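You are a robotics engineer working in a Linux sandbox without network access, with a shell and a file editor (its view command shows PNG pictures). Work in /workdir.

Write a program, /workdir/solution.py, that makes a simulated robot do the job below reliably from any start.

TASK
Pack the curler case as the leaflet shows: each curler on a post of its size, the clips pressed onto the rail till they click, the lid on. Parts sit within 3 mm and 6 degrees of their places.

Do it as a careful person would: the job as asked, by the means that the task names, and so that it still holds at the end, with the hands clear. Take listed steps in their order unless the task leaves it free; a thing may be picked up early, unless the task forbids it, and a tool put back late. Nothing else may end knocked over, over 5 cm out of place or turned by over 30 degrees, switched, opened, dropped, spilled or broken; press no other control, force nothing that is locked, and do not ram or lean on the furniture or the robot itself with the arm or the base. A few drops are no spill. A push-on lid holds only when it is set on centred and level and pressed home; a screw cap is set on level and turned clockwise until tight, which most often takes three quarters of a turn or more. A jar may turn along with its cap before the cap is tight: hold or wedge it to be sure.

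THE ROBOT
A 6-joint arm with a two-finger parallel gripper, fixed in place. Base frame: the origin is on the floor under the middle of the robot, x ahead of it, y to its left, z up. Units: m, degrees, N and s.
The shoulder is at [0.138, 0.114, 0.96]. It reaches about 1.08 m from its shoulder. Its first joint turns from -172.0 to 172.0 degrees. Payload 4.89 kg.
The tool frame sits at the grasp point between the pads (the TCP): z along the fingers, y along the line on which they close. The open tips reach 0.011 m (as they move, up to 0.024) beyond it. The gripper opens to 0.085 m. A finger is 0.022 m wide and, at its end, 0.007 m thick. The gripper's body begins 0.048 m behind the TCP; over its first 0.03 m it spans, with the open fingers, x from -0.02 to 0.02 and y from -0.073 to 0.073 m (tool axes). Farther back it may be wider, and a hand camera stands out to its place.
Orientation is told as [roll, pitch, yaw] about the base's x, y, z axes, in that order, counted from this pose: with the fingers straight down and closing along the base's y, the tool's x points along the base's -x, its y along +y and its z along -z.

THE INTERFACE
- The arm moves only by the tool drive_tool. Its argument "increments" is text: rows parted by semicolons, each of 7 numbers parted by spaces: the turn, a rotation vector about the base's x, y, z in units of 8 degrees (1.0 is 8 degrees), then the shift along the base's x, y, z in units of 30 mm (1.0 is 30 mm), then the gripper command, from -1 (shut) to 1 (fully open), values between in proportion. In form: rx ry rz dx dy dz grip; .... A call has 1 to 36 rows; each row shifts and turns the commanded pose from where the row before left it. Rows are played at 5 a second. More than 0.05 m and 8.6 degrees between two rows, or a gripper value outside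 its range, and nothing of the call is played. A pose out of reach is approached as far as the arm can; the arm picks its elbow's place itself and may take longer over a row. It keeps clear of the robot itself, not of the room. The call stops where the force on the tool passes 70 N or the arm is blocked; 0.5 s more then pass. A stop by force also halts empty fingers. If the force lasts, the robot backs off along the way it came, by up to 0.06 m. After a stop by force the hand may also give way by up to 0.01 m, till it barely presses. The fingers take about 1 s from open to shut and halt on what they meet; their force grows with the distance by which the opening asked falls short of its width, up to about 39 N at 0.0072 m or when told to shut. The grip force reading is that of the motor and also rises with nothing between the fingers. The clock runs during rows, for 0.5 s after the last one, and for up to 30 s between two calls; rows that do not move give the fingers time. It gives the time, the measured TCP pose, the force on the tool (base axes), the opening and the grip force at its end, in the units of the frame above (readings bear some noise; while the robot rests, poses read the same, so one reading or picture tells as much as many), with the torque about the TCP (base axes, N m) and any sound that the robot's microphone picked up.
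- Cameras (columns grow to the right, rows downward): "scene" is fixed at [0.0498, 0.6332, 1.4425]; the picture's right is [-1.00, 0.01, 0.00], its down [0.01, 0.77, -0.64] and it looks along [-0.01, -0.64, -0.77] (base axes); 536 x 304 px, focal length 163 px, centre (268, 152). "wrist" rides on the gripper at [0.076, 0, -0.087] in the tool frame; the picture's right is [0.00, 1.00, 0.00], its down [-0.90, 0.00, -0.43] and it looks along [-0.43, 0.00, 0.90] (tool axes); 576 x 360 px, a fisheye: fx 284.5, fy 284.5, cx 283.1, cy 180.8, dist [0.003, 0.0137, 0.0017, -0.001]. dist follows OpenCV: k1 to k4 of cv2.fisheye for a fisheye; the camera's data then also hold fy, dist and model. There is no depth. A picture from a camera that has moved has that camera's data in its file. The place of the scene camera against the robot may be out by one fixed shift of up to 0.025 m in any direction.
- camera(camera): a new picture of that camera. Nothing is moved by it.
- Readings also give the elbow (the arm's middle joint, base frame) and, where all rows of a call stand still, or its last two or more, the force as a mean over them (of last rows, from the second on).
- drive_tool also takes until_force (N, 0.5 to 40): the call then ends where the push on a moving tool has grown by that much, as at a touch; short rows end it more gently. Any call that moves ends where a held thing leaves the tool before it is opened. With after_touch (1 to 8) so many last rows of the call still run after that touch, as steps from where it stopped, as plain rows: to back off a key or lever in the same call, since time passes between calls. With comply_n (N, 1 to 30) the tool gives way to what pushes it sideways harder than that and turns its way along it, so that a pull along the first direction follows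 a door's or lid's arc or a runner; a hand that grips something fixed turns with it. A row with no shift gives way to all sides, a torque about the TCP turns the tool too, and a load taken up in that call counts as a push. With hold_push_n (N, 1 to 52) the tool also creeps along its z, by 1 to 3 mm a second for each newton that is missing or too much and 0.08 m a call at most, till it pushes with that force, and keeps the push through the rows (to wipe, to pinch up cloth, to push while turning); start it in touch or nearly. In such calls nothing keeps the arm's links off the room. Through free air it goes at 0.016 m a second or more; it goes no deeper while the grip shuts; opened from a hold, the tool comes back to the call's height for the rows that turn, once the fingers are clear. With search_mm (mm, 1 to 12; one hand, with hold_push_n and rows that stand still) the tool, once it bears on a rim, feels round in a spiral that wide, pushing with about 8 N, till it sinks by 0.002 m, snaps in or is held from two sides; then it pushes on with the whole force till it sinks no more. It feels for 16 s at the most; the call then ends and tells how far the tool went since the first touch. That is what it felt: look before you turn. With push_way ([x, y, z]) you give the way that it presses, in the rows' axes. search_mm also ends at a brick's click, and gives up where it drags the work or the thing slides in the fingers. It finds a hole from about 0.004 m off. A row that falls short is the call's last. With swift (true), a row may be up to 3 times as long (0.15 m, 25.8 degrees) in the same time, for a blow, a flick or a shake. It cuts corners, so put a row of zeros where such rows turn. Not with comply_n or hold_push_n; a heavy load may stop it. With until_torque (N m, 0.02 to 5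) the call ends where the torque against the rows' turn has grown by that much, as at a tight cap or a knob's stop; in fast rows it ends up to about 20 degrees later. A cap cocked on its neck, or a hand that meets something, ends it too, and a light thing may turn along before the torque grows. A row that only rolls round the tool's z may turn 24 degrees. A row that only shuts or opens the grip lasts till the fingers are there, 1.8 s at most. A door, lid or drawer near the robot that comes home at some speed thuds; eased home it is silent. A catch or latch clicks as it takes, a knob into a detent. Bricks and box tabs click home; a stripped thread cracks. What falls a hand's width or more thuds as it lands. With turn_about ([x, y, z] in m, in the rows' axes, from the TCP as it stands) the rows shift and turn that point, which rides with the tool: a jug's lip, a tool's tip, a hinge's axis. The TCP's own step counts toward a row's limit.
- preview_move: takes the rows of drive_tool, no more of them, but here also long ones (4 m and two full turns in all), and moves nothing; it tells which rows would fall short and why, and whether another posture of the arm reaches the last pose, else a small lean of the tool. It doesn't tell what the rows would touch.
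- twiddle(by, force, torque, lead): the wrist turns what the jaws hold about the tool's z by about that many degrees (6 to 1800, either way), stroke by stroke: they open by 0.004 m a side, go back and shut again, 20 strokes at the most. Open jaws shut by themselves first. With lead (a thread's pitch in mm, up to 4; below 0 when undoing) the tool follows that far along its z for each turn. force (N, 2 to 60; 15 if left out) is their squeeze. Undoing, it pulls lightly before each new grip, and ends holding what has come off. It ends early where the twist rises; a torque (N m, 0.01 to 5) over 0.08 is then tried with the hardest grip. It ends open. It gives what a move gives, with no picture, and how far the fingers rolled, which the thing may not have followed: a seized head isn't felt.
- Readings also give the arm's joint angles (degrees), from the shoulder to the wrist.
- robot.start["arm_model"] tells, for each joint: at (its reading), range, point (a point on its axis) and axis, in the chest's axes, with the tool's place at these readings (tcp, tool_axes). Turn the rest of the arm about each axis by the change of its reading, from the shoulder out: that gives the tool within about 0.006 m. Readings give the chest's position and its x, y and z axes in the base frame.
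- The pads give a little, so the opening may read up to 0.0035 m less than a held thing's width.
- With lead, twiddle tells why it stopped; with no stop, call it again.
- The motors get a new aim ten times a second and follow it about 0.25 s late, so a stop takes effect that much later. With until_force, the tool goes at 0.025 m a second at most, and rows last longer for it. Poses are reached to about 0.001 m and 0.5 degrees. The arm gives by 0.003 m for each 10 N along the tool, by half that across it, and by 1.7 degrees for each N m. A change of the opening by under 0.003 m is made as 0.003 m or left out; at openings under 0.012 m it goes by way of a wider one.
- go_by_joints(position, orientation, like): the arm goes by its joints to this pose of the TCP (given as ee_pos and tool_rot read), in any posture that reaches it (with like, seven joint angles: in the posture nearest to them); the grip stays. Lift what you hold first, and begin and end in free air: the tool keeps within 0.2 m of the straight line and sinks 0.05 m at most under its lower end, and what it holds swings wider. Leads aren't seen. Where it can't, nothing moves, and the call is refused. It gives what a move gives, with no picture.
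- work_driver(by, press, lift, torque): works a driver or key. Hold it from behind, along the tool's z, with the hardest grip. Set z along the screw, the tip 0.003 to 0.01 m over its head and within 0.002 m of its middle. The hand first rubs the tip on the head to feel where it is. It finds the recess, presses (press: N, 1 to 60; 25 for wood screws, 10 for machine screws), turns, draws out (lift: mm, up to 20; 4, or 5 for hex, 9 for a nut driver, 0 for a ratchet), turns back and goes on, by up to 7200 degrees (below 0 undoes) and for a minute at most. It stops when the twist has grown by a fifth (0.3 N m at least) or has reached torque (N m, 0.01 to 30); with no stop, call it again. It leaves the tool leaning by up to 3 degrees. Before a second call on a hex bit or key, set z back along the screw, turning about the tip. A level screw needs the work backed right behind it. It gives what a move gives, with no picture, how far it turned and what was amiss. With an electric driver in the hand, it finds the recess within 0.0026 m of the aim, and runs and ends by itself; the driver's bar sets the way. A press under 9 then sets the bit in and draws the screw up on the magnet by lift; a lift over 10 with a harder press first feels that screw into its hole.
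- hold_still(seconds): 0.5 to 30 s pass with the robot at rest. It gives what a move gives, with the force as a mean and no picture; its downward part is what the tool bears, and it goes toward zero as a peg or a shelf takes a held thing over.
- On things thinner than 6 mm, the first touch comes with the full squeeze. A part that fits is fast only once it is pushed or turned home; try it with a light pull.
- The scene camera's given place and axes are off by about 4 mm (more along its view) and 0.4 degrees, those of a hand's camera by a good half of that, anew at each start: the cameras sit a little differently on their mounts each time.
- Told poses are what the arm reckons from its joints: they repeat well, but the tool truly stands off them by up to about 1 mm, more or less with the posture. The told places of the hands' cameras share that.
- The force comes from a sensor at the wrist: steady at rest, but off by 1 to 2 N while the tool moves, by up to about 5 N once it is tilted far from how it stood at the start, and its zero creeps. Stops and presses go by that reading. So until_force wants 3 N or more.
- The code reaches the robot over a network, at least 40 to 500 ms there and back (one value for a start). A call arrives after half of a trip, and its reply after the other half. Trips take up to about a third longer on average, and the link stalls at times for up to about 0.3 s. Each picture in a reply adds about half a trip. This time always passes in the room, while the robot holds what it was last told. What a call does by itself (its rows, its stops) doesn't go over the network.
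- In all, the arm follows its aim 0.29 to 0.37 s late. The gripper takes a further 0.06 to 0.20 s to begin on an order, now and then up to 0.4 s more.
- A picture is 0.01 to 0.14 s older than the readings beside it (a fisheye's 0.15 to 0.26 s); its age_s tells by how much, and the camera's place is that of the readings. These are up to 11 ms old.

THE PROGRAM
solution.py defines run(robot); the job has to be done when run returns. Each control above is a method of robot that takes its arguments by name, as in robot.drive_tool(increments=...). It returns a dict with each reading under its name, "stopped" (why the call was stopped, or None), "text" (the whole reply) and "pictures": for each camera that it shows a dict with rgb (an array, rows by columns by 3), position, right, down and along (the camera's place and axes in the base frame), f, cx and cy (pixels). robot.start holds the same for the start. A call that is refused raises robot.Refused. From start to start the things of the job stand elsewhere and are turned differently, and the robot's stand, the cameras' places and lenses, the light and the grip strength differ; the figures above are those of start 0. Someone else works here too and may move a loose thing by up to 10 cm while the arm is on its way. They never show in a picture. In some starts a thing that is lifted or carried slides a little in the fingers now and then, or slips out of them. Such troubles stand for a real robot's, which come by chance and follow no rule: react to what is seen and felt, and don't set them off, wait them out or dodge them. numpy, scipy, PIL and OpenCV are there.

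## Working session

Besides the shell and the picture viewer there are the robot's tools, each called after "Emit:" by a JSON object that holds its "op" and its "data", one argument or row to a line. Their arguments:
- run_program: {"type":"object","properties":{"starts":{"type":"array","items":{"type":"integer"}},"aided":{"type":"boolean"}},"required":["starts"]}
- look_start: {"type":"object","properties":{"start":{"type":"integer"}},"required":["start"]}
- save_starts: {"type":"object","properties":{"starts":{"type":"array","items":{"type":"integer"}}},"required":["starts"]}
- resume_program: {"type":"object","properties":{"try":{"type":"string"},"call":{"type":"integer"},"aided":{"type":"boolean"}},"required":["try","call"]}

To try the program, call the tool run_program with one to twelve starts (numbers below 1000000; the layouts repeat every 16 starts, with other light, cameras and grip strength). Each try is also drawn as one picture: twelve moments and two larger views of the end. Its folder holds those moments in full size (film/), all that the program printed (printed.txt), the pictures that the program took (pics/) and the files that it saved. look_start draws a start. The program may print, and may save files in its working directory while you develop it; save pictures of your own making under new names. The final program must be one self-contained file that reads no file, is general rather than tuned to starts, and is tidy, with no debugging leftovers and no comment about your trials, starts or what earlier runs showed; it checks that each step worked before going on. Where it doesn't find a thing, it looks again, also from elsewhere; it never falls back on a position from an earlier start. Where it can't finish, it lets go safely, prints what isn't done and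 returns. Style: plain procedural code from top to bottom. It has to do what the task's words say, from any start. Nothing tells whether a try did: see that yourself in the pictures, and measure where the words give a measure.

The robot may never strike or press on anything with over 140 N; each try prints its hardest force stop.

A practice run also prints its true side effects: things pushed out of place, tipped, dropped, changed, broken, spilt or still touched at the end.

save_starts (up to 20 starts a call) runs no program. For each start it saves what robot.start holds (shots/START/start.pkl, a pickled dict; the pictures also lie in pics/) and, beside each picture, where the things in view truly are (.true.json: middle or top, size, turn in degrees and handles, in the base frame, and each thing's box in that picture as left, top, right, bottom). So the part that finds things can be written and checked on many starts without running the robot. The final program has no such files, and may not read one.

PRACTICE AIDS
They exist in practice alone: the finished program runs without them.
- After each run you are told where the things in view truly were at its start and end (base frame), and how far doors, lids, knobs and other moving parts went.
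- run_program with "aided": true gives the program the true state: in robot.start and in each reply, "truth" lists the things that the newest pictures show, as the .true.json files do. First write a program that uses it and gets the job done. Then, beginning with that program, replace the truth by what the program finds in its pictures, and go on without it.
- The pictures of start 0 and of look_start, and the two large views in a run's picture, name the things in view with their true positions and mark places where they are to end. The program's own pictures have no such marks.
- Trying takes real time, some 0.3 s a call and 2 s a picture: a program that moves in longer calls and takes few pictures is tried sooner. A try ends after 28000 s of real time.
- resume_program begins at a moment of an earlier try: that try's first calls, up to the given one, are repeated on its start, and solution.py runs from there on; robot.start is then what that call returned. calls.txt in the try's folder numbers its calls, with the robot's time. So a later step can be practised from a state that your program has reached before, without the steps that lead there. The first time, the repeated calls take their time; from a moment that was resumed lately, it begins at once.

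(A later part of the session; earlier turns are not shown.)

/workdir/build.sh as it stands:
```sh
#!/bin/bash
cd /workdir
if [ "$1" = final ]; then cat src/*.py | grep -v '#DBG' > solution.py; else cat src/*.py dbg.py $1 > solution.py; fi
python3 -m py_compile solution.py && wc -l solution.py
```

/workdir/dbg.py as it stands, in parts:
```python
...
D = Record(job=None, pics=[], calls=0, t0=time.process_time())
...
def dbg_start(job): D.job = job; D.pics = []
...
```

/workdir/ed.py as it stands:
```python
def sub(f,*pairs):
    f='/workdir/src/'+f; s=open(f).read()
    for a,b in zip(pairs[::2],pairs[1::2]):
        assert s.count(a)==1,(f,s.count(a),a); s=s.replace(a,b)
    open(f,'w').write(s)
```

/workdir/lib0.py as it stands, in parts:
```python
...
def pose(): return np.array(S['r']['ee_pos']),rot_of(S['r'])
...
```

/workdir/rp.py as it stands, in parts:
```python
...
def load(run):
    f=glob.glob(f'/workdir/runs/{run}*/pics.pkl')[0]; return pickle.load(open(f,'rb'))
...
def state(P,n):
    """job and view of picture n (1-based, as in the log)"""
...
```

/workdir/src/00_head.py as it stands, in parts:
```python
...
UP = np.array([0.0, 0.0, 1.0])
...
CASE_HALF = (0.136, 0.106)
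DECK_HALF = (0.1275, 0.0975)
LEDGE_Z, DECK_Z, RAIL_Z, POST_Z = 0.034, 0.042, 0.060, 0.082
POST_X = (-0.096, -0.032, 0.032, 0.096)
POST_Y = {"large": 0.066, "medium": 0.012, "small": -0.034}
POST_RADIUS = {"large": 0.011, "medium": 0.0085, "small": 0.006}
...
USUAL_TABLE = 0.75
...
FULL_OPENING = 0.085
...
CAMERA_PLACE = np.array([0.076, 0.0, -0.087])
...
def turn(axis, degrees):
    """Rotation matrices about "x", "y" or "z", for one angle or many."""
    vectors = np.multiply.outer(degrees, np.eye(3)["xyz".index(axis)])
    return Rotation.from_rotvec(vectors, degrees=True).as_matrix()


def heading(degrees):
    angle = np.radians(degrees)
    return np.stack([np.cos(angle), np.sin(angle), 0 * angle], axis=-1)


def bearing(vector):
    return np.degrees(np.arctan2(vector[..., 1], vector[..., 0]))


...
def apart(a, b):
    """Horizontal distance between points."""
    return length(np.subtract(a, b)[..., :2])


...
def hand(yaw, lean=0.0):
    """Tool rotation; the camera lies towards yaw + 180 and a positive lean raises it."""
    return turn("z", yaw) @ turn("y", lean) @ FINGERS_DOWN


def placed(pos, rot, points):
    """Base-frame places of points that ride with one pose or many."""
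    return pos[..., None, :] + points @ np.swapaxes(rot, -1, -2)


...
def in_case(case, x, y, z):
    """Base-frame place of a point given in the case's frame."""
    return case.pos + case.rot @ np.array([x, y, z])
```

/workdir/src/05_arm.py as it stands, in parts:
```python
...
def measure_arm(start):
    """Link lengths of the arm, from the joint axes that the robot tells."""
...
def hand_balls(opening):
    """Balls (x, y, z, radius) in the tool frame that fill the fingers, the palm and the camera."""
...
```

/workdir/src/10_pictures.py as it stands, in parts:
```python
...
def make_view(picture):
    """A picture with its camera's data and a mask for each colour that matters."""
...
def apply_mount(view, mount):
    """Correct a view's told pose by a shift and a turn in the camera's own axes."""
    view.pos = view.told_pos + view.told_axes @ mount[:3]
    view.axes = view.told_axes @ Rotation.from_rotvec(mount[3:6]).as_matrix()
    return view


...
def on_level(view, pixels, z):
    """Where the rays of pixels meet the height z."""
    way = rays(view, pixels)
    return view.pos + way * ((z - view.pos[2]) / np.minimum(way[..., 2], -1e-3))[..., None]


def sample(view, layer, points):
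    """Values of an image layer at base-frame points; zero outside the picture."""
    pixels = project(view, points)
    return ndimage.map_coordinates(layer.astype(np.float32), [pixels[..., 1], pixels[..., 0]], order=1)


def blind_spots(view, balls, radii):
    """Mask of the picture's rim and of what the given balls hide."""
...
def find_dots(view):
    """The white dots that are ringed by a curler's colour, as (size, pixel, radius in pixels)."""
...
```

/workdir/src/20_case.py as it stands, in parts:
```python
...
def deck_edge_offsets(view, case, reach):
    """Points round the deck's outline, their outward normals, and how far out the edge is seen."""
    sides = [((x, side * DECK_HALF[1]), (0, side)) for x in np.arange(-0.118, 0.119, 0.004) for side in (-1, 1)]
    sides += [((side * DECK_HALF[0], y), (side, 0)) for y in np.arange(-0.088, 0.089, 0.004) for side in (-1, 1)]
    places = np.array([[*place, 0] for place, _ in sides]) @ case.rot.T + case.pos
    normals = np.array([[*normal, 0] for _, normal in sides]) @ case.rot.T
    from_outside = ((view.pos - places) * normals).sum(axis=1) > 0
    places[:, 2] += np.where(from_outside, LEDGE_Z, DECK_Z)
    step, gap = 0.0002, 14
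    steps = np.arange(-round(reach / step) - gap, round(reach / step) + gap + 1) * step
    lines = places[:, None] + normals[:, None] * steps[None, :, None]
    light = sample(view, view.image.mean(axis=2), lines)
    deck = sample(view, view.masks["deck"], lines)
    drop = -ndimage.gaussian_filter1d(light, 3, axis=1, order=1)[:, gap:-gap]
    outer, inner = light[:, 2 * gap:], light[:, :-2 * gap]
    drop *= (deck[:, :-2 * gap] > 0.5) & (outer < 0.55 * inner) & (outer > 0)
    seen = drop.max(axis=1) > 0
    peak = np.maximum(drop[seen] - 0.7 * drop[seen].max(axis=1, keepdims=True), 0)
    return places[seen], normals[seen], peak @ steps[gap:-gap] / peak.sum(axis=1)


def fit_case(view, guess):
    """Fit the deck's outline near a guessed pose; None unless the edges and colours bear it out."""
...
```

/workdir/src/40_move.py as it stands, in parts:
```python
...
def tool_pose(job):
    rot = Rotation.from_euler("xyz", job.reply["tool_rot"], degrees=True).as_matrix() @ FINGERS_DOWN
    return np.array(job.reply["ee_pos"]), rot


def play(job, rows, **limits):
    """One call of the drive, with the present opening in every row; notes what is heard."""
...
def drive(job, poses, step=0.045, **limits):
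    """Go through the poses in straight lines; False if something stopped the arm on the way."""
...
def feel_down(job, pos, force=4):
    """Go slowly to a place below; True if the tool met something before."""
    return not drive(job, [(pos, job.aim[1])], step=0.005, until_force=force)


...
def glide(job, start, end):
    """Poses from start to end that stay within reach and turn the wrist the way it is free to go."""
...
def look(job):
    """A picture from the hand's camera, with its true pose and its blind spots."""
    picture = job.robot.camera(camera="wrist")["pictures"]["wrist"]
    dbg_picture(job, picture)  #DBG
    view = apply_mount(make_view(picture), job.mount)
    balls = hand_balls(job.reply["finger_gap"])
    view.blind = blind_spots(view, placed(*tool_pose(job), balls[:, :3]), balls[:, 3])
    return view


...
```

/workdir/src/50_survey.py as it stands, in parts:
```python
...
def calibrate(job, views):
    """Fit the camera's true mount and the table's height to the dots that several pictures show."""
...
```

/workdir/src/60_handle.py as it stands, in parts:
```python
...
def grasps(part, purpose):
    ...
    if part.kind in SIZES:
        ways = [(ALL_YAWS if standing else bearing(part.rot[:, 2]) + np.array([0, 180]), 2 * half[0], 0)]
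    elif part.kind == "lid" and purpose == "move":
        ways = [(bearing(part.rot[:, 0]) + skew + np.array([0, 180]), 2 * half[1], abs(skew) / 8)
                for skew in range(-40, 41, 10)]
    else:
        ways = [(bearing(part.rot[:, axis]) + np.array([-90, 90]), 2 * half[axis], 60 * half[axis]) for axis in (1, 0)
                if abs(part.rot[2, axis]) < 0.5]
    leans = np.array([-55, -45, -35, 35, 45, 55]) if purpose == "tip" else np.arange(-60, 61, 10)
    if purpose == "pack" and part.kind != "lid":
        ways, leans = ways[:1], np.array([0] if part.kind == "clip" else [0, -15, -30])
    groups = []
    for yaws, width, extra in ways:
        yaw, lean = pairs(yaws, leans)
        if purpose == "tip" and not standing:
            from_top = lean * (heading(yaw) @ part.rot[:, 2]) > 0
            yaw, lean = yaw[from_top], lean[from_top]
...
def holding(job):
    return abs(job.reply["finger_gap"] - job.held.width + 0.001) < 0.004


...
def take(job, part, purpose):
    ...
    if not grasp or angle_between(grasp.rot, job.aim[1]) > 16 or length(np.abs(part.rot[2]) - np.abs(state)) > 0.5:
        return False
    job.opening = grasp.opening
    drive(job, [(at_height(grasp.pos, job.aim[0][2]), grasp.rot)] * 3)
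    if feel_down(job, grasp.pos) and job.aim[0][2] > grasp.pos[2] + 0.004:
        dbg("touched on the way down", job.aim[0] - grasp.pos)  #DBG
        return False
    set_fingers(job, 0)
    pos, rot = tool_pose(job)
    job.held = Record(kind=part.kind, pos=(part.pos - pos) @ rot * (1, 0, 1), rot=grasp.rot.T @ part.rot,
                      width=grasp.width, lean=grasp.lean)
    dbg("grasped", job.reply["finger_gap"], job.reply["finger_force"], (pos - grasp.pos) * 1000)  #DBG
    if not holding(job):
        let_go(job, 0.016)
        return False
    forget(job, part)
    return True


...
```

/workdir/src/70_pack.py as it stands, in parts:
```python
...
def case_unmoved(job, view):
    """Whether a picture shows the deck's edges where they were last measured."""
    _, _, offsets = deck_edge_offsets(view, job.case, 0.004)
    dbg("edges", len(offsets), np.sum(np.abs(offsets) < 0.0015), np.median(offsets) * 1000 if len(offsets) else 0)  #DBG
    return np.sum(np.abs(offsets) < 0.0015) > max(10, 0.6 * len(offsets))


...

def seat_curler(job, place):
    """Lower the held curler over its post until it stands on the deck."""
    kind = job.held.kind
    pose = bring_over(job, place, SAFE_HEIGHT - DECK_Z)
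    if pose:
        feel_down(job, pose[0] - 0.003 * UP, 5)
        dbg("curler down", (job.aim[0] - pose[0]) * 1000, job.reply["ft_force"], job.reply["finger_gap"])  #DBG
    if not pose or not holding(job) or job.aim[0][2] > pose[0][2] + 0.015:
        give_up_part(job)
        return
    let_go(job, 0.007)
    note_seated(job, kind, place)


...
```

View /workdir/v/a.png

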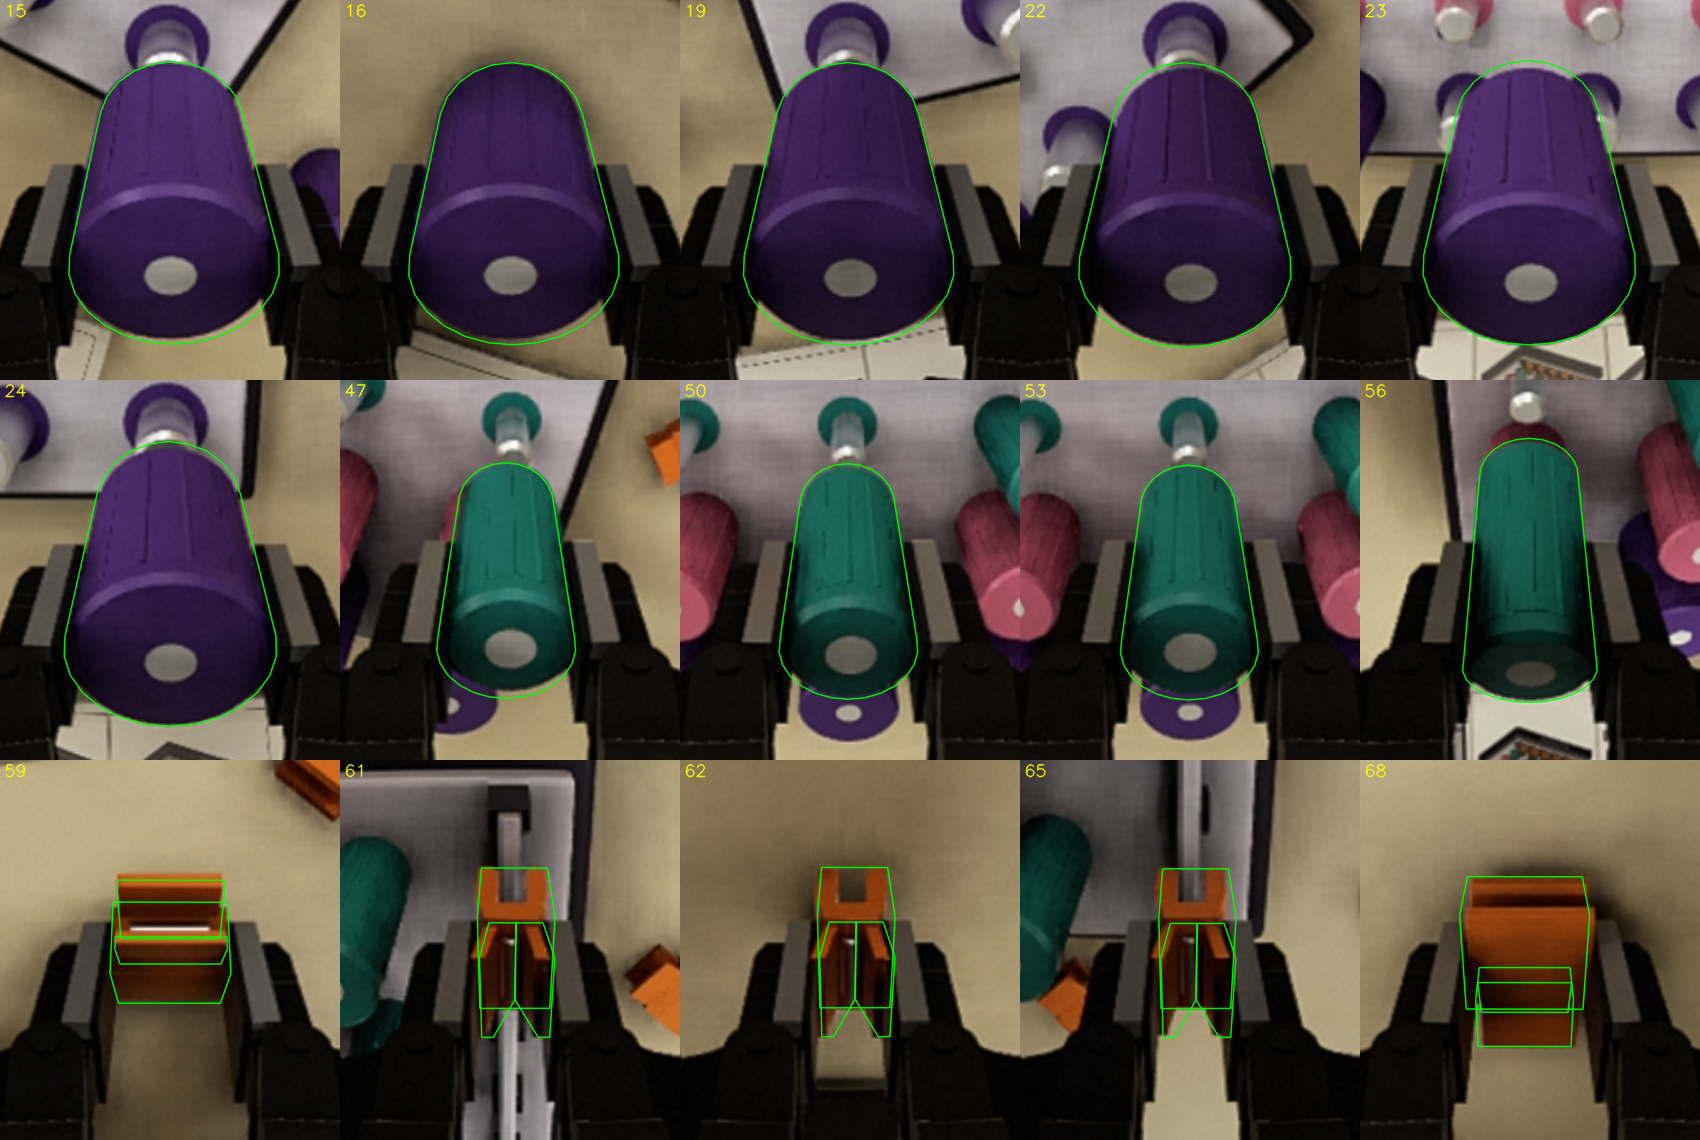

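```bash
cd /workdir && cat > x1.py <<'E'
def run(robot):
    job = Record(robot=robot, reply=robot.start, arm=measure_arm(robot.start), opening=FULL_OPENING, held=None,
                 mount=np.zeros(6), table=USUAL_TABLE, case=None, parts=[], seated=[], ground=[], heard=[])
    job.aim = tool_pose(job); dbg_start(job)
    def err(tag):
        p,r=tool_pose(job); print(tag,job.reply['time_s'],np.round((p-job.aim[0])*1000,1),np.round(Rotation.from_matrix(r@job.aim[1].T).as_rotvec(degrees=True),1),end=' | ')
    for pos,yaw in (((.42,.1,.92),10),((.64,.45,.92),40),((.64,.45,.90),40),((.6,.0,.92),-60),((.5,.5,.92),90),((.5,.501,.92),90),((.5,.5,.92),90)):
        drive(job,list(zip(*glide(job,job.aim,(np.array(pos),hand(yaw)))))[1:]); err('go')
        for k in range(4): play(job,np.zeros((1,6))); err('')
        print()
    feel_down(job,job.aim[0]-0.03*UP); err('feel')
    for k in range(3): play(job,np.zeros((1,6))); err('')
    r=robot.camera(camera='wrist'); print(r.keys(), r['text'])
E
./build.sh x1.py
```

```text
1275 solution.py
```

Emit:
{"op": "run_program", "data": {
  "starts": [3]
}}

```text
start 3: the program ran to its end; ended at 47 s after 40 calls; force stops 0; side effects: none; picture: runs/010_start3/film.png
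truly, at the start (base frame, m): curler case middle [0.58, 0.4, 0.781], turned -90.0 degrees; large curler middle [0.415, 0.095, 0.77], turned 90.0 degrees; large curler middle [0.683, 0.616, 0.77], turned 118.0 degrees; large curler middle [0.482, 0.032, 0.77], turned -127.0 degrees; large curler middle [0.653, 0.101, 0.77], turned -128.0 degrees; medium curler middle [0.589, 0.206, 0.77], turned 68.0 degrees; medium curler middle [0.763, 0.105, 0.77], turned 31.0 degrees; medium curler middle [0.519, 0.103, 0.77], turned 149.0 degrees; medium curler middle [0.514, 0.221, 0.77], turned 163.0 degrees; small curler middle [0.764, 0.043, 0.77], turned -83.0 degrees; small curler middle [0.48, -0.06, 0.77], turned -98.0 degrees; small curler middle [0.579, 0.087, 0.77], turned -131.0 degrees; small curler middle [0.67, 0.183, 0.77], turned -101.0 degrees; curler case lid middle [0.668, 0.793, 0.791], turned 9.0 degrees; curler clip middle [0.469, 0.712, 0.748], turned -67.0 degrees; curler clip middle [0.478, 0.922, 0.748], turned -82.0 degrees
truly, at the end (base frame, m): curler case middle [0.58, 0.4, 0.781], turned -90.0 degrees; large curler middle [0.415, 0.095, 0.77], turned 90.0 degrees; large curler middle [0.683, 0.616, 0.77], turned 118.0 degrees; large curler middle [0.482, 0.032, 0.77], turned -127.0 degrees; large curler middle [0.653, 0.101, 0.77], turned -128.0 degrees; medium curler middle [0.589, 0.206, 0.77], turned 68.0 degrees; medium curler middle [0.763, 0.105, 0.77], turned 31.0 degrees; medium curler middle [0.519, 0.103, 0.77], turned 149.0 degrees; medium curler middle [0.514, 0.221, 0.77], turned 163.0 degrees; small curler middle [0.764, 0.043, 0.77], turned -83.0 degrees; small curler middle [0.48, -0.06, 0.77], turned -98.0 degrees; small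 curler middle [0.579, 0.087, 0.77], turned -131.0 degrees; small curler middle [0.67, 0.183, 0.77], turned -101.0 degrees; curler case lid middle [0.668, 0.793, 0.791], turned 9.0 degrees; curler clip middle [0.469, 0.712, 0.748], turned -67.0 degrees; curler clip middle [0.478, 0.922, 0.748], turned -82.0 degrees
go 1.9 [-0.3  0.5 -0.9] [ 0.1 -0.1  0. ] |  2.8 [ 0.1  0.  -0.5] [ 0.2 -0.1 -0.1] |  3.7 [ 0.1  0.  -0.4] [ 0.2 -0.1 -0.1] |  4.6 [ 0.1  0.  -0.5] [ 0.2 -0.1 -0.1] |  5.6 [ 0.1  0.  -0.5] [ 0.2 -0.1 -0.1] | 
go 8.4 [-0.3  0.3 -0.4] [-0.1  0.2 -0.3] |  9.4 [-0.3 -0.2 -0.4] [ 0.   0.1 -0.3] |  10.3 [-0.6  0.  -0.3] [ 0.   0.1 -0.3] |  11.2 [-0.6  0.  -0.3] [ 0.   0.1 -0.3] |  12.1 [-0.6  0.  -0.3] [ 0.   0.1 -0.3] | 
go 13.2 [-0.5 -0.2  0. ] [0.  0.1 0.2] |  14.1 [-0.4 -0.2  0.2] [0.  0.1 0.2] |  15.0 [-0.4 -0.2  0.2] [0.  0.1 0.2] |  15.9 [-0.4 -0.2  0.2] [0.  0.1 0.2] |  16.9 [-0.4 -0.2  0.2] [0.  0.1 0.2] | 
go 20.2 [-0.7 -0.8 -0.6] [-0.   0.2 -0.2] |  21.1 [-0.5 -0.3 -0.7] [-0.2  0.2 -0.1] |  22.1 [-0.5 -0.3 -0.7] [-0.2  0.2 -0.1] |  23.0 [-0.5 -0.3 -0.7] [-0.2  0.2 -0.1] |  23.9 [-0.5 -0.3 -0.7] [-0.1  0.3 -0.1] | 
go 28.6 [-0.9  0.3 -0.8] [0.  0.  0.1] |  29.6 [-0.7 -0.2 -0.7] [ 0.1 -0.   0. ] |  30.5 [-0.7 -0.2 -0.8] [ 0.1 -0.   0. ] |  31.4 [-0.7 -0.2 -0.8] [ 0.1 -0.   0. ] |  32.3 [-0.7 -0.2 -0.7] [ 0.1 -0.   0. ] | 
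go 33.2 [-0.6 -0.2 -0.8] [ 0.1 -0.   0. ] |  34.2 [-0.6 -0.2 -0.7] [ 0.1 -0.   0. ] |  35.1 [-0.6 -0.2 -0.7] [ 0.1 -0.   0. ] |  36.0 [-0.6 -0.2 -0.7] [ 0.1 -0.   0. ] |  37.0 [-0.6 -0.2 -0.7] [ 0.1 -0.   0. ] | 
go 37.9 [-0.7 -0.2 -0.6] [ 0.2 -0.   0. ] |  38.8 [-0.7 -0.2 -0.7] [ 0.1 -0.   0. ] |  39.7 [-0.7 -0.2 -0.7] [ 0.1 -0.   0. ] |  40.6 [-0.7 -0.2 -0.7] [ 0.1 -0.   0. ] |  41.6 [-0.7 -0.2 -0.7] [ 0.1 -0.   0. ] | 
feel 43.7 [-0.4 -0.2 -0.9] [ 0.1 -0.   0. ] |  44.6 [-0.4 -0.2 -0.7] [ 0.1 -0.   0. ] |  45.6 [-0.4 -0.2 -0.7] [ 0.1 -0.   0. ] |  46.5 [-0.4 -0.2 -0.7] [ 0.1 -0.   0. ] | dict_keys(['stopped', 'text', 'taken', 'pictures']) taken
```

```bash
cd /workdir && cat > t13.py <<'E'
exec(open('rp.py').read().split("if __name__")[0])
P=load('009'); R0=None
for n in list(range(1,8))+list(range(14,34)):
    job,v=state(P,n); pos,rot=tool_pose(job); R=rot.T@v.told_axes
    if R0 is None: R0=R
    print(n,(v.told_pos-pos)@rot*1000,Rotation.from_matrix(R@R0.T).as_rotvec(degrees=True),P[n-1]['pic']['age_s'],job.reply['ee_pos'],job.reply['tool_rot'])
E
python3 t13.py
```

```text
1 [ 74.847  -0.941 -86.639] [0. 0. 0.] 0.235 [0.462, 0.0589, 1.0845] [0.0, 0.2, 57.1]
2 [ 74.396   0.666 -86.76 ] [0.009 0.004 0.027] 0.235 [0.426, 0.1748, 1.0843] [0.0, -0.2, -23.0]
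3 [ 74.934   1.095 -86.569] [ 0.019 -0.043 -0.039] 0.231 [0.5362, 0.1057, 0.9115] [0.0, 0.1, -58.0]
4 [ 74.363   0.948 -87.018] [ 0.001 -0.066  0.028] 0.255 [0.5611, 0.0814, 0.9511] [-0.2, 20.0, -28.1]
5 [ 74.299  -0.029 -86.076] [-0.02   0.017 -0.021] 0.259 [0.4762, 0.0875, 0.9123] [0.1, -20.1, 1.8]
6 [ 75.018  -1.626 -86.406] [-0.027 -0.008 -0.052] 0.247 [0.5214, 0.043, 0.9844] [0.2, 0.0, 62.1]
7 [ 75.884  -1.517 -86.399] [-0.087 -0.06   0.053] 0.237 [0.5505, 0.0721, 0.9121] [-0.2, 0.3, 102.1]
14 [ 74.049   0.13  -86.529] [ 0.005  0.029 -0.026] 0.243 [0.4166, 0.0945, 0.853] [0.0, -0.1, 0.1]
15 [ 74.197  -0.705 -86.743] [0.001 0.017 0.041] 0.229 [0.6465, 0.4964, 0.9081] [0.1, 0.2, 30.1]
16 [ 74.392  -0.656 -86.67 ] [0.043 0.022 0.003] 0.24 [0.755, 0.4701, 0.8014] [0.0, 0.1, 30.1]
17 [ 74.504  -0.19  -86.541] [ 0.024 -0.053 -0.059] 0.233 [0.5962, 0.3994, 0.9645] [0.1, 0.2, 0.2]
18 [ 74.405  -0.09  -86.741] [ 0.017 -0.043 -0.058] 0.257 [0.7552, 0.4692, 0.853] [0.1, 0.2, 0.2]
19 [ 74.24    0.268 -86.56 ] [-0.015 -0.022 -0.02 ] 0.247 [0.6463, 0.3039, 0.9085] [0.0, -0.2, -14.8]
20 [ 74.251   0.129 -86.471] [ 0.032  0.003 -0.038] 0.238 [0.5962, 0.4001, 0.9645] [0.0, 0.1, 0.1]
21 [ 75.551   1.898 -86.575] [ 0.078 -0.043 -0.016] 0.236 [0.4833, 0.0318, 0.8527] [-0.2, 0.1, -90.0]
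22 [ 74.64    1.108 -86.289] [ 0.045 -0.082 -0.011] 0.259 [0.6464, 0.4956, 0.9079] [0.2, -0.3, -44.6]
23 [ 74.058   0.228 -86.557] [-0.019 -0.038  0.038] 0.236 [0.5956, 0.3989, 0.9639] [0.0, 0.5, 0.1]
24 [ 74.3    -0.021 -86.4  ] [-0.027 -0.045  0.02 ] 0.257 [0.6464, 0.4967, 0.9086] [-0.1, 0.0, 0.1]
25 [ 74.299  -0.219 -86.46 ] [ 0.014 -0.02  -0.011] 0.247 [0.5959, 0.4002, 0.9648] [0.1, -0.2, 0.1]
26 [ 74.346   0.918 -86.928] [ 0.064  0.015 -0.008] 0.241 [0.6548, 0.1012, 0.8523] [0.1, -0.1, -29.9]
27 [ 74.468   1.051 -86.372] [ 0.04  -0.052  0.022] 0.233 [0.6449, 0.4324, 0.9093] [-0.1, 0.1, -45.0]
28 [ 74.252   0.121 -86.43 ] [ 0.056 -0.025 -0.012] 0.26 [0.5958, 0.4005, 0.9639] [0.2, -0.1, 0.4]
29 [ 74.931   1.271 -86.364] [ 0.034 -0.077 -0.02 ] 0.246 [0.6831, 0.6165, 0.8533] [-0.1, -0.2, -59.9]
30 [ 75.153   1.387 -86.734] [ 0.045 -0.089 -0.028] 0.227 [0.6464, 0.367, 0.9078] [0.2, 0.2, -59.9]
31 [ 73.849  -0.153 -86.529] [0.027 0.001 0.045] 0.23 [0.5955, 0.4001, 0.9649] [-0.3, -0.1, 0.0]
32 [ 74.732   1.279 -86.802] [ 0.055 -0.067  0.011] 0.249 [0.6468, 0.3676, 0.9075] [-0.1, 0.0, -44.5]
33 [ 74.351   0.253 -86.57 ] [-0.047 -0.012  0.029] 0.246 [0.5959, 0.3997, 0.9658] [0.3, 0.1, 0.0]
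```

```bash
cd /workdir && python3 - <<'E'
from ed import sub
sub('40_move.py','''    view = apply_mount(make_view(picture), job.mount)
    balls = hand_balls(job.reply["finger_gap"])
    view.blind = blind_spots(view, placed(*tool_pose(job), balls[:, :3]), balls[:, 3])
''','''    pos, rot = tool_pose(job)
    view = apply_mount(make_view(dict(picture, position=pos + rot @ CAMERA_PLACE)), job.mount)
    balls = hand_balls(job.reply["finger_gap"])
    view.blind = blind_spots(view, placed(pos, rot, balls[:, :3]), balls[:, 3])
''')
E
./build.sh; cat > t14.py <<'E'
exec(open('rp.py').read().split("if __name__")[0])
P=load('009'); dbg=print
J=[state(P,n) for n in range(1,8)]; job=J[0][0]; C=calibrate(job,[v for _,v in J])
T=json.load(open('shots/3/pics/000_scene.true.json'))['things']; TC=np.array([t['centre'] for t in T if t['name'].endswith('curler')])
E=np.array([(c-TC[apart(TC,c).argmin()])[:2]*1000 for c in C]); print(E.mean(0),E.std(0))
for e in P: e['mount']=job.mount; e['table']=job.table
true=Record(pos=np.array([.58,.4,job.table]),rot=turn('z',-90))
rows=[]
for n in range(8,67):
    j,v=state(P,n); c=fit_case(v,true)
    pl,no,off=deck_edge_offsets(v,true,.004)
    for k,ax in enumerate(((1,0),(-1,0),(0,1),(0,-1))):
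        m=(no[:,:2]@ax)>.9
        if m.sum()>8:
            d=(v.pos-pl[m][0])[:2]@ax; rows.append((np.degrees(np.arctan2(d,v.pos[2]-.78)),np.median(off[m])*1000,k,n,v.pos[2]-.78))
    if c and not j.held: print(n,c.pos[:2]*1000,'%.2f'%bearing(c.rot[:,0]),end=' | ')
print()
rows=np.array(rows)
for k in range(4):
  r=rows[rows[:,2]==k]; r=r[np.argsort(r[:,0])]; print('edge',k,' '.join('%d:%.1f'%(a,b) for a,b in r[:,:2]))
j,v=state(P,57); D=np.array([on_level(v,px,job.table+.102) for s,px,r in find_dots(v)]); print(np.round(D[:,:2]*1000,1).tolist())
E
python3 t14.py
```

```text
1263 solution.py
calibrated 69 11 [-1.356 -1.295 -0.686 -2.577  5.317 -1.998] 0.7396641042525766 0.06373832656969114
[-0.198  0.383] [0.449 0.29 ]
8 [579.109 399.821] -89.80 | 9 [578.692 401.   ] -89.83 | 10 [578.873 400.392] -89.82 | 14 [575.343 403.566] -89.81 | 17 [579.274 399.787] -89.76 | 20 [578.743 399.688] -89.74 | 25 [578.889 399.949] -89.81 | 28 [578.83  399.618] -89.79 | 33 [578.93  399.699] -89.78 | 34 [578.435 405.371] -89.84 | 36 [578.588 399.582] -89.84 | 39 [578.843 399.558] -89.80 | 42 [578.82  399.968] -89.78 | 45 [578.758 399.624] -89.75 | 48 [578.838 399.553] -89.73 | 51 [578.849 399.698] -89.73 | 54 [578.65  399.566] -89.70 | 57 [578.403 399.606] -89.73 | 63 [578.776 399.51 ] -89.64 | 66 [578.919 399.372] -89.62 | 
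edge 0 -30:-1.4 -30:-2.1 -30:-1.9 -30:-2.4 -30:-2.3 -30:-2.3 -30:-2.6 -30:-1.7 -30:-1.9 -30:-2.0 -30:-2.0 -30:-2.0 -30:-1.9 -30:-2.0 -30:-2.0 -30:-1.2 -30:-2.3 -30:-2.2 -26:-1.4 -26:-0.9 -26:-1.7 -24:-0.6 -22:-1.2 -22:-1.1 -22:-1.3 -18:-1.2 -6:-1.2 0:0.6 5:-0.7
edge 1 -45:0.7 -29:-0.9 -26:-0.7 -26:-0.6 -26:-0.4 -11:0.7 -11:0.1 -11:-0.0 -10:0.5 -10:0.0 -9:0.1 -7:0.3 -7:-0.0 -7:0.3 -7:0.4 -7:0.4 -7:0.4 -7:0.3 -7:1.1 -7:0.5 -7:0.2 -7:0.4 -7:0.5 -7:0.7 -7:0.4 -7:0.5 -7:0.2 -7:0.4 -7:0.7 -7:0.2 -7:0.6 2:0.5 3:0.9 3:0.7 10:0.8 12:1.4 27:-0.0 33:0.4 41:1.7
edge 2 -49:-1.9 -36:-2.9 -29:-1.2 -25:-1.4 -25:-0.8 -25:-1.2 -25:-1.3 -25:-1.3 -25:-0.9 -25:-0.8 -25:-1.1 -25:-1.2 -25:-1.1 -25:-1.3 -25:-1.3 -25:-1.1 -25:-0.8 -25:-1.0 -25:-1.3 -25:-1.2 -25:-1.1 -24:-1.0 -18:-0.8 -15:-0.6 -14:0.2 -14:-0.3 -13:-0.8 -10:-0.5 -8:-0.5 5:-0.8 14:1.5 19:-1.8 21:-1.4 44:-3.9 47:-3.8
edge 3 -45:-1.2 -44:-0.9 -42:-1.2 -36:-0.8 -34:-0.7 -31:-1.3 -25:-0.4 -24:-0.4 -24:-0.2 -24:-0.3 -24:-0.5 -24:-0.7 -24:0.0 -24:-0.3 -24:0.1 -24:-0.3 -24:-0.3 -24:-0.2 -24:-0.6 -24:-0.3 -24:-0.6 -24:-0.3 -24:-0.4 -24:-1.8 -24:-0.5 -23:-0.5 -17:0.1 -13:-0.0 -9:0.1 -8:0.5 4:0.7 17:0.4 18:-0.5 23:0.3 40:-2.1 42:-1.2 43:-1.0 46:0.2 48:-0.1 58:0.5
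[[644.8, 304.3], [644.9, 368.5], [644.5, 432.4], [645.4, 495.7], [591.9, 367.4], [590.7, 432.2], [592.3, 303.8], [590.1, 495.5], [545.0, 367.3], [545.0, 431.2], [545.5, 303.0], [544.2, 495.6]]
```

```bash
cd /workdir && python3 - <<'E'
from ed import sub
sub('00_head.py','DECK_HALF = (0.1275, 0.0975)','DECK_HALF = (0.128, 0.098)\nDECK_ROUNDING = 0.0035')
sub('20_case.py','''    from_outside = ((view.pos - places) * normals).sum(axis=1) > 0
    places[:, 2] += np.where(from_outside, LEDGE_Z, DECK_Z)
''','''    slope = ((places - view.pos) * normals).sum(axis=1) / (view.pos[2] - case.pos[2] - DECK_Z)
    places[:, 2] += np.where(slope < 0, LEDGE_Z, DECK_Z - DECK_ROUNDING)
    places += normals * DECK_ROUNDING * (np.hypot(1, np.maximum(slope, 0)) - 1)[:, None]
''','seen = drop.max(axis=1) > 0','seen = (drop.max(axis=1) > 0) & (slope > -0.4)')
E
./build.sh; cat >> t14.py <<'E'
# ring centres, seen from overhead views, against the fitted case
for n in (8,17,20,25,33,36):
    j,v=state(P,n); c=fit_case(v,true); out=[]
    for x in POST_X:
      for size in ('small','medium'):
        ctr=in_case(c,x,POST_Y[size],DECK_Z); away=bearing(ctr-v.pos); A=away+np.arange(70,291,10); U=heading(A); r=np.arange(POST_RADIUS[size],POST_RADIUS[size]+.009,.0001)
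        L=sample(v,v.image[...,0 if size=='small' else 1],ctr+U[:,None]*r[None,:,None]); g=ndimage.gaussian_filter1d(L,4,axis=1,order=1); g[:,:20]=0
        R=r[g.argmax(1)]; s=least_squares(lambda q:U[:,:2]@q[:2]+q[2]-R,[0,0,.01],loss='cauchy',f_scale=.0003,x_scale=.001); out.append(s.x*1000)
    print(n,'rings vs fit',np.median(out,0), np.std(out,0))
E
python3 t14.py | cut -c1-900
```

```text
1265 solution.py
calibrated 69 11 [-1.356 -1.295 -0.686 -2.577  5.317 -1.998] 0.7396641042525766 0.06373832656969114
[-0.198  0.383] [0.449 0.29 ]
8 [579.703 399.845] -89.80 | 10 [578.766 400.895] -89.82 | 17 [579.819 399.803] -89.75 | 20 [579.341 399.703] -89.71 | 25 [579.46  399.963] -89.81 | 28 [579.496 399.628] -89.78 | 33 [579.664 399.722] -89.76 | 36 [579.29  399.562] -89.83 | 39 [579.507 399.532] -89.79 | 42 [579.493 399.973] -89.78 | 45 [579.448 399.65 ] -89.73 | 48 [579.501 399.553] -89.71 | 51 [579.457 399.659] -89.71 | 54 [579.323 399.577] -89.69 | 57 [579.038 399.626] -89.71 | 63 [579.371 399.51 ] -89.63 | 66 [579.526 399.391] -89.60 | 
edge 0 -44:2.0 -30:-0.4 -30:-1.1 -30:-0.8 -30:-1.4 -30:-1.4 -30:-1.3 -30:-1.6 -30:-0.7 -30:-0.8 -30:-0.9 -30:-1.0 -30:-1.0 -30:-0.9 -30:-1.0 -30:-0.9 -30:-0.2 -30:-1.3 -30:-1.2 -29:-1.5 -27:-0.6 -26:-0.0 -26:-0.8 -24:0.2 -22:-0.6 -22:-0.5 -22:-0.6 -18:-0.7 -6:-1.3 0:0.1 5:-1.2
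edge 1 -45:2.3 -30:0.1 -26:0.2 -26:0.3 -26:0.4 -11:0.7 -11:0.2 -11:0.1 -10:0.6 -10:0.2 -9:0.1 -7:0.2 -7:-0.1 -7:1.0 -7:0.3 -7:0.3 -7:0.4 -7:0.3 -7:0.2 -7:0.4 -7:0.1 -7:0.4 -7:0.4 -7:0.7 -7:0.4 -7:0.4 -7:0.1 -7:0.3 -7:0.6 -7:0.5 -7:0.1 2:-0.0 3:0.4 3:0.2 10:0.3 12:0.9
edge 2 -49:-0.2 -36:-1.7 -29:-0.2 -25:-0.6 -25:-0.1 -25:-0.4 -25:-0.4 -25:-0.5 -25:-0.2 -25:-0.0 -25:-0.3 -25:-0.4 -25:-0.3 -25:-0.5 -25:-0.5 -25:0.0 -25:-0.3 -25:-0.3 -25:-0.5 -25:-0.5 -25:-0.3 -24:-0.2 -18:-0.4 -15:-0.2 -14:0.5 -14:-0.1 -14:-0.6 -10:-0.4 -8:-0.6 5:-1.3 14:1.0 19:-2.3 20:-1.8
edge 3 -46:0.4 -43:0.3 -42:0.4 -36:0.4 -34:0.5 -31:-0.3 -25:0.4 -25:0.4 -25:0.5 -25:0.5 -25:0.3 -25:0.1 -25:0.7 -25:0.5 -24:0.8 -24:0.5 -24:0.4 -24:0.5 -24:0.2 -24:0.4 -24:0.1 -24:0.5 -24:0.3 -24:-1.1 -24:0.2 -23:0.2 -17:0.5 -13:0.2 -9:0.1 -8:0.5 4:0.2 17:-0.1 18:-1.0
[[644.8, 304.3], [644.9, 368.5], [644.5, 432.4], [645.4, 495.7], [591.9, 367.4], [590.7, 432.2], [592.3, 303.8], [590.1, 495.5], [545.0, 367.3], [545.0, 431.2], [545.5, 303.0], [544.2, 495.6]]
8 rings vs fit [ 0.303  0.108 13.096] [0.063 0.08  1.301]
17 rings vs fit [ 0.137  0.103 13.074] [0.044 0.108 1.302]
20 rings vs fit [ 0.228  0.039 13.083] [0.074 0.082 1.293]
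25 rings vs fit [ 0.181  0.056 13.087] [0.064 0.102 1.27 ]
33 rings vs fit [ 0.145  0.056 13.063] [0.092 0.112 1.279]
36 rings vs fit [ 0.226  0.159 13.058] [0.078 0.112 1.726]
```

```bash
cd /workdir && python3 - <<'E'
from ed import sub
sub('60_handle.py','np.array([-55, -45, -35, 35, 45, 55])','np.array([-45, -38, -30, 45, 52, 60])')
sub('70_pack.py','''        feel_down(job, pose[0] - 0.003 * UP, 5)
        dbg("curler down", (job.aim[0] - pose[0]) * 1000, job.reply["ft_force"], job.reply["finger_gap"])  #DBG
    if not pose or not holding(job) or job.aim[0][2] > pose[0][2] + 0.015:''','''        slide_home(job, pose[0])
    if not pose or not holding(job) or job.reply["ee_pos"][2] > pose[0][2] + 0.015:''',
'''        feel_down(job, pose[0] - 0.003 * UP, 5)
        dbg("clip down", (job.aim[0] - pose[0]) * 1000, job.reply["ft_force"], job.reply["finger_gap"])  #DBG
    if not pose or not holding(job) or job.aim[0][2] > pose[0][2] + 0.007:''','''        slide_home(job, pose[0])
    if not pose or not holding(job) or job.reply["ee_pos"][2] > pose[0][2] + 0.007:''',
'''    feel_down(job, pose[0] - 0.003 * UP, 5)
    dbg("lid down", (job.aim[0] - pose[0]) * 1000, job.reply["ft_force"], job.reply["torque"], job.reply["finger_gap"])  #DBG
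''','''    slide_home(job, pose[0])
''','''def seat_curler(''','''def slide_home(job, pos):
    """Lower the held part to its place; where it catches on the way, push a little harder."""
    for force in (5, 8, 12):
        met = feel_down(job, pos - 0.003 * UP, force)
        dbg("down", job.held.kind, met, (job.reply["ee_pos"] - pos) * 1000, job.reply["ft_force"], job.reply["finger_gap"])  #DBG
        if not met or job.aim[0][2] < pos[2] + 0.004:
            break


def seat_curler(''','np.sum(np.abs(offsets) < 0.0015) > max(10, 0.6 * len(offsets))','np.sum(np.abs(offsets) < 0.002) > max(10, 0.6 * len(offsets))')
E
cat >> dbg.py <<'E'
import builtins
_log = open('log.txt', 'w')
def dbg(*a):
    builtins.print('[%5.1f p%d]' % (D.job.reply['time_s'], len(D.pics)), *a, file=_log, flush=True)
E
./build.sh
```

```text
1275 solution.py
```

Emit:
{"op": "run_program", "data": {
  "starts": [3,0,5,11]
}}

```text
start 3: the program ran to its end; ended at 804 s after 490 calls; force stops 0; side effects: none; picture: runs/011_start3/film.png
truly, at the start (base frame, m): curler case middle [0.58, 0.4, 0.781], turned -90.0 degrees; large curler middle [0.415, 0.095, 0.77], turned 90.0 degrees; large curler middle [0.683, 0.616, 0.77], turned 118.0 degrees; large curler middle [0.482, 0.032, 0.77], turned -127.0 degrees; large curler middle [0.653, 0.101, 0.77], turned -128.0 degrees; medium curler middle [0.589, 0.206, 0.77], turned 68.0 degrees; medium curler middle [0.763, 0.105, 0.77], turned 31.0 degrees; medium curler middle [0.519, 0.103, 0.77], turned 149.0 degrees; medium curler middle [0.514, 0.221, 0.77], turned 163.0 degrees; small curler middle [0.764, 0.043, 0.77], turned -83.0 degrees; small curler middle [0.48, -0.06, 0.77], turned -98.0 degrees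; small curler middle [0.579, 0.087, 0.77], turned -131.0 degrees; small curler middle [0.67, 0.183, 0.77], turned -101.0 degrees; curler case lid middle [0.668, 0.793, 0.791], turned 9.0 degrees; curler clip middle [0.469, 0.712, 0.748], turned -67.0 degrees; curler clip middle [0.478, 0.922, 0.748], turned -82.0 degrees
truly, at the end (base frame, m): curler case middle [0.58, 0.4, 0.781], turned -90.0 degrees; large curler middle [0.646, 0.496, 0.812], turned 121.0 degrees; large curler middle [0.646, 0.304, 0.812], turned 118.0 degrees; large curler middle [0.646, 0.432, 0.812], turned -81.0 degrees; large curler middle [0.646, 0.367, 0.812], turned -143.0 degrees; medium curler middle [0.592, 0.432, 0.812], turned 84.0 degrees; medium curler middle [0.592, 0.304, 0.812], turned 47.0 degrees; medium curler middle [0.591, 0.495, 0.812], turned 179.0 degrees; medium curler middle [0.592, 0.367, 0.812], turned -136.0 degrees; small curler middle [0.547, 0.303, 0.812], turned -53.0 degrees; small curler middle [0.545, 0.495, 0.812], turned -38.0 degrees; small curler middle [0.546, 0.431, 0.812], turned -100.0 degrees; small curler middle [0.546, 0.367, 0.812], turned -86.0 degrees; curler case lid middle [0.668, 0.793, 0.791], turned 9.0 degrees; curler clip middle [0.502, 0.299, 0.801], turned 90.0 degrees; curler clip middle [0.478, 0.922, 0.748], turned -82.0 degrees
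Not finished: no clip was found within reach. Not in place: 1 x clip, 1 x lid.

start 0: the program ran to its end; ended at 1041 s after 591 calls; force stops 0; side effects: none; picture: runs/011_start0/film.png
truly, at the start (base frame, m): curler case middle [0.553, 0.257, 0.781], turned -46.0 degrees; large curler middle [0.674, -0.111, 0.77], turned 102.0 degrees; large curler middle [0.625, 0.416, 0.77], turned 153.0 degrees; large curler middle [0.921, 0.17, 0.77], turned 102.0 degrees; large curler middle [0.737, 0.343, 0.77], turned -113.0 degrees; medium curler middle [0.534, 0.027, 0.77], turned 127.0 degrees; medium curler middle [0.805, 0.133, 0.77], turned 136.0 degrees; medium curler middle [0.729, 0.171, 0.77], turned -163.0 degrees; medium curler middle [0.82, 0.224, 0.77], turned 35.0 degrees; small curler middle [0.895, -0.046, 0.77], turned 146.0 degrees; small curler middle [0.679, 0.1, 0.77], turned 63.0 degrees; small curler middle [0.784, 0.025, 0.77], turned 81.0 degrees; small curler middle [0.602, 0.006, 0.77], turned 71.0 degrees; curler case lid middle [0.345, 0.522, 0.791], turned 147.0 degrees; curler clip middle [0.31, 0.302, 0.748], turned -19.0 degrees; curler clip middle [0.207, 0.386, 0.748], turned -61.0 degrees
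truly, at the end (base frame, m): curler case middle [0.553, 0.256, 0.781], turned -46.0 degrees; large curler middle [0.534, 0.371, 0.812], turned 146.0 degrees; large curler middle [0.667, 0.232, 0.812], turned 137.0 degrees; large curler middle [0.578, 0.325, 0.812], turned 146.0 degrees; large curler middle [0.623, 0.278, 0.812], turned -115.0 degrees; medium curler middle [0.495, 0.334, 0.812], turned 171.0 degrees; medium curler middle [0.584, 0.241, 0.812], turned 153.0 degrees; medium curler middle [0.627, 0.195, 0.812], turned -133.0 degrees; medium curler middle [0.539, 0.288, 0.812], turned 49.0 degrees; small curler middle [0.594, 0.163, 0.812], turned -171.0 degrees; small curler middle [0.551, 0.209, 0.812], turned 79.0 degrees; small curler middle [0.461, 0.302, 0.812], turned 110.0 degrees; small curler middle [0.506, 0.255, 0.812], turned 99.0 degrees; curler case lid middle [0.564, 0.267, 0.893], turned 44.0 degrees; curler clip middle [0.483, 0.217, 0.801], turned 134.0 degrees; curler clip middle [0.566, 0.13, 0.801], turned -46.0 degrees
Not finished: the case is no longer in sight. Not in place: 1 x lid.

start 5: the program ran to its end; ended at 826 s after 505 calls; force stops 0; side effects: none; picture: runs/011_start5/film.png
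truly, at the start (base frame, m): curler case middle [0.591, 0.073, 0.781], turned 90.0 degrees; large curler middle [0.701, -0.232, 0.77], turned 82.0 degrees; large curler middle [0.708, -0.165, 0.77], turned 63.0 degrees; large curler middle [0.466, -0.177, 0.77], turned 138.0 degrees; large curler middle [0.623, -0.188, 0.77], turned 13.0 degrees; medium curler middle [0.386, -0.124, 0.77], turned 84.0 degrees; medium curler middle [0.502, -0.304, 0.77], turned 52.0 degrees; medium curler middle [0.812, -0.292, 0.77], turned -69.0 degrees; medium curler middle [0.496, -0.388, 0.77], turned 51.0 degrees; small curler middle [0.35, -0.229, 0.77], turned -155.0 degrees; small curler middle [0.537, -0.202, 0.77], turned -101.0 degrees; small curler middle [0.64, -0.375, 0.77], turned 75.0 degrees; small curler middle [0.578, -0.289, 0.77], turned -24.0 degrees; curler case lid middle [0.582, 0.439, 0.791], turned 7.0 degrees; curler clip middle [0.494, 0.282, 0.748], turned 96.0 degrees; curler clip middle [0.393, 0.236, 0.748], turned -25.0 degrees
truly, at the end (base frame, m): curler case middle [0.589, 0.074, 0.781], turned 90.0 degrees; large curler middle [0.524, 0.041, 0.812], turned 112.0 degrees; large curler middle [0.524, -0.023, 0.812], turned 33.0 degrees; large curler middle [0.523, 0.169, 0.812], turned -176.0 degrees; large curler middle [0.523, 0.105, 0.812], turned 73.0 degrees; medium curler middle [0.578, 0.041, 0.812], turned 25.0 degrees; medium curler middle [0.577, 0.169, 0.812], turned 112.0 degrees; medium curler middle [0.578, -0.023, 0.812], turned -53.0 degrees; medium curler middle [0.577, 0.105, 0.812], turned 144.0 degrees; small curler middle [0.623, 0.17, 0.812], turned -94.0 degrees; small curler middle [0.623, 0.105, 0.812], turned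 -75.0 degrees; small curler middle [0.624, -0.023, 0.812], turned 136.0 degrees; small curler middle [0.623, 0.041, 0.812], turned 7.0 degrees; curler case lid middle [0.582, 0.439, 0.791], turned 7.0 degrees; curler clip middle [0.494, 0.282, 0.748], turned 96.0 degrees; curler clip middle [0.667, 0.054, 0.801], turned 90.0 degrees
Not finished: no clip was found within reach. Not in place: 1 x clip, 1 x lid.

start 11: the program ran to its end; ended at 1023 s after 539 calls; force stops 0; side effects: none; picture: runs/011_start11/film.png
truly, at the start (base frame, m): curler case middle [0.569, 0.475, 0.781], turned -92.0 degrees; large curler middle [0.594, 0.278, 0.77], turned -145.0 degrees; large curler middle [0.733, 0.361, 0.77], turned 134.0 degrees; large curler middle [0.66, 0.028, 0.77], turned 161.0 degrees; large curler middle [0.415, 0.26, 0.77], turned 164.0 degrees; medium curler middle [0.518, 0.252, 0.77], turned -132.0 degrees; medium curler middle [0.737, 0.165, 0.77], turned 137.0 degrees; medium curler middle [0.556, 0.177, 0.77], turned -90.0 degrees; medium curler middle [0.725, 0.266, 0.77], turned 81.0 degrees; small curler middle [0.48, 0.156, 0.77], turned 24.0 degrees; small curler middle [0.667, 0.215, 0.77], turned 137.0 degrees; small curler middle [0.736, 0.488, 0.77], turned 11.0 degrees; small curler middle [0.795, 0.092, 0.77], turned 99.0 degrees; curler case lid middle [0.64, 0.878, 0.791], turned -168.0 degrees; curler clip middle [0.429, 0.86, 0.748], turned -27.0 degrees; curler clip middle [0.511, 0.68, 0.748], turned -70.0 degrees
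truly, at the end (base frame, m): curler case middle [0.569, 0.474, 0.781], turned -92.0 degrees; large curler middle [0.631, 0.376, 0.812], turned -161.0 degrees; large curler middle [0.635, 0.44, 0.812], turned 118.0 degrees; large curler middle [0.636, 0.504, 0.812], turned -125.0 degrees; large curler middle [0.637, 0.568, 0.812], turned 177.0 degrees; medium curler middle [0.582, 0.506, 0.812], turned -119.0 degrees; medium curler middle [0.584, 0.57, 0.812], turned 167.0 degrees; medium curler middle [0.581, 0.442, 0.812], turned -62.0 degrees; medium curler middle [0.579, 0.378, 0.812], turned 95.0 degrees; small curler middle [0.538, 0.571, 0.812], turned 69.0 degrees; small curler middle [0.536, 0.507, 0.812], turned 166.0 degrees; small curler middle [0.532, 0.38, 0.812], turned 8.0 degrees; small curler middle [0.535, 0.443, 0.812], turned 128.0 degrees; curler case lid middle [0.745, 0.475, 0.849], turned -1.0 degrees; curler clip middle [0.488, 0.377, 0.801], turned 89.0 degrees; curler clip middle [0.49, 0.457, 0.801], turned -92.0 degrees
Not finished: the case is no longer in sight. Not in place: 1 x lid.
```

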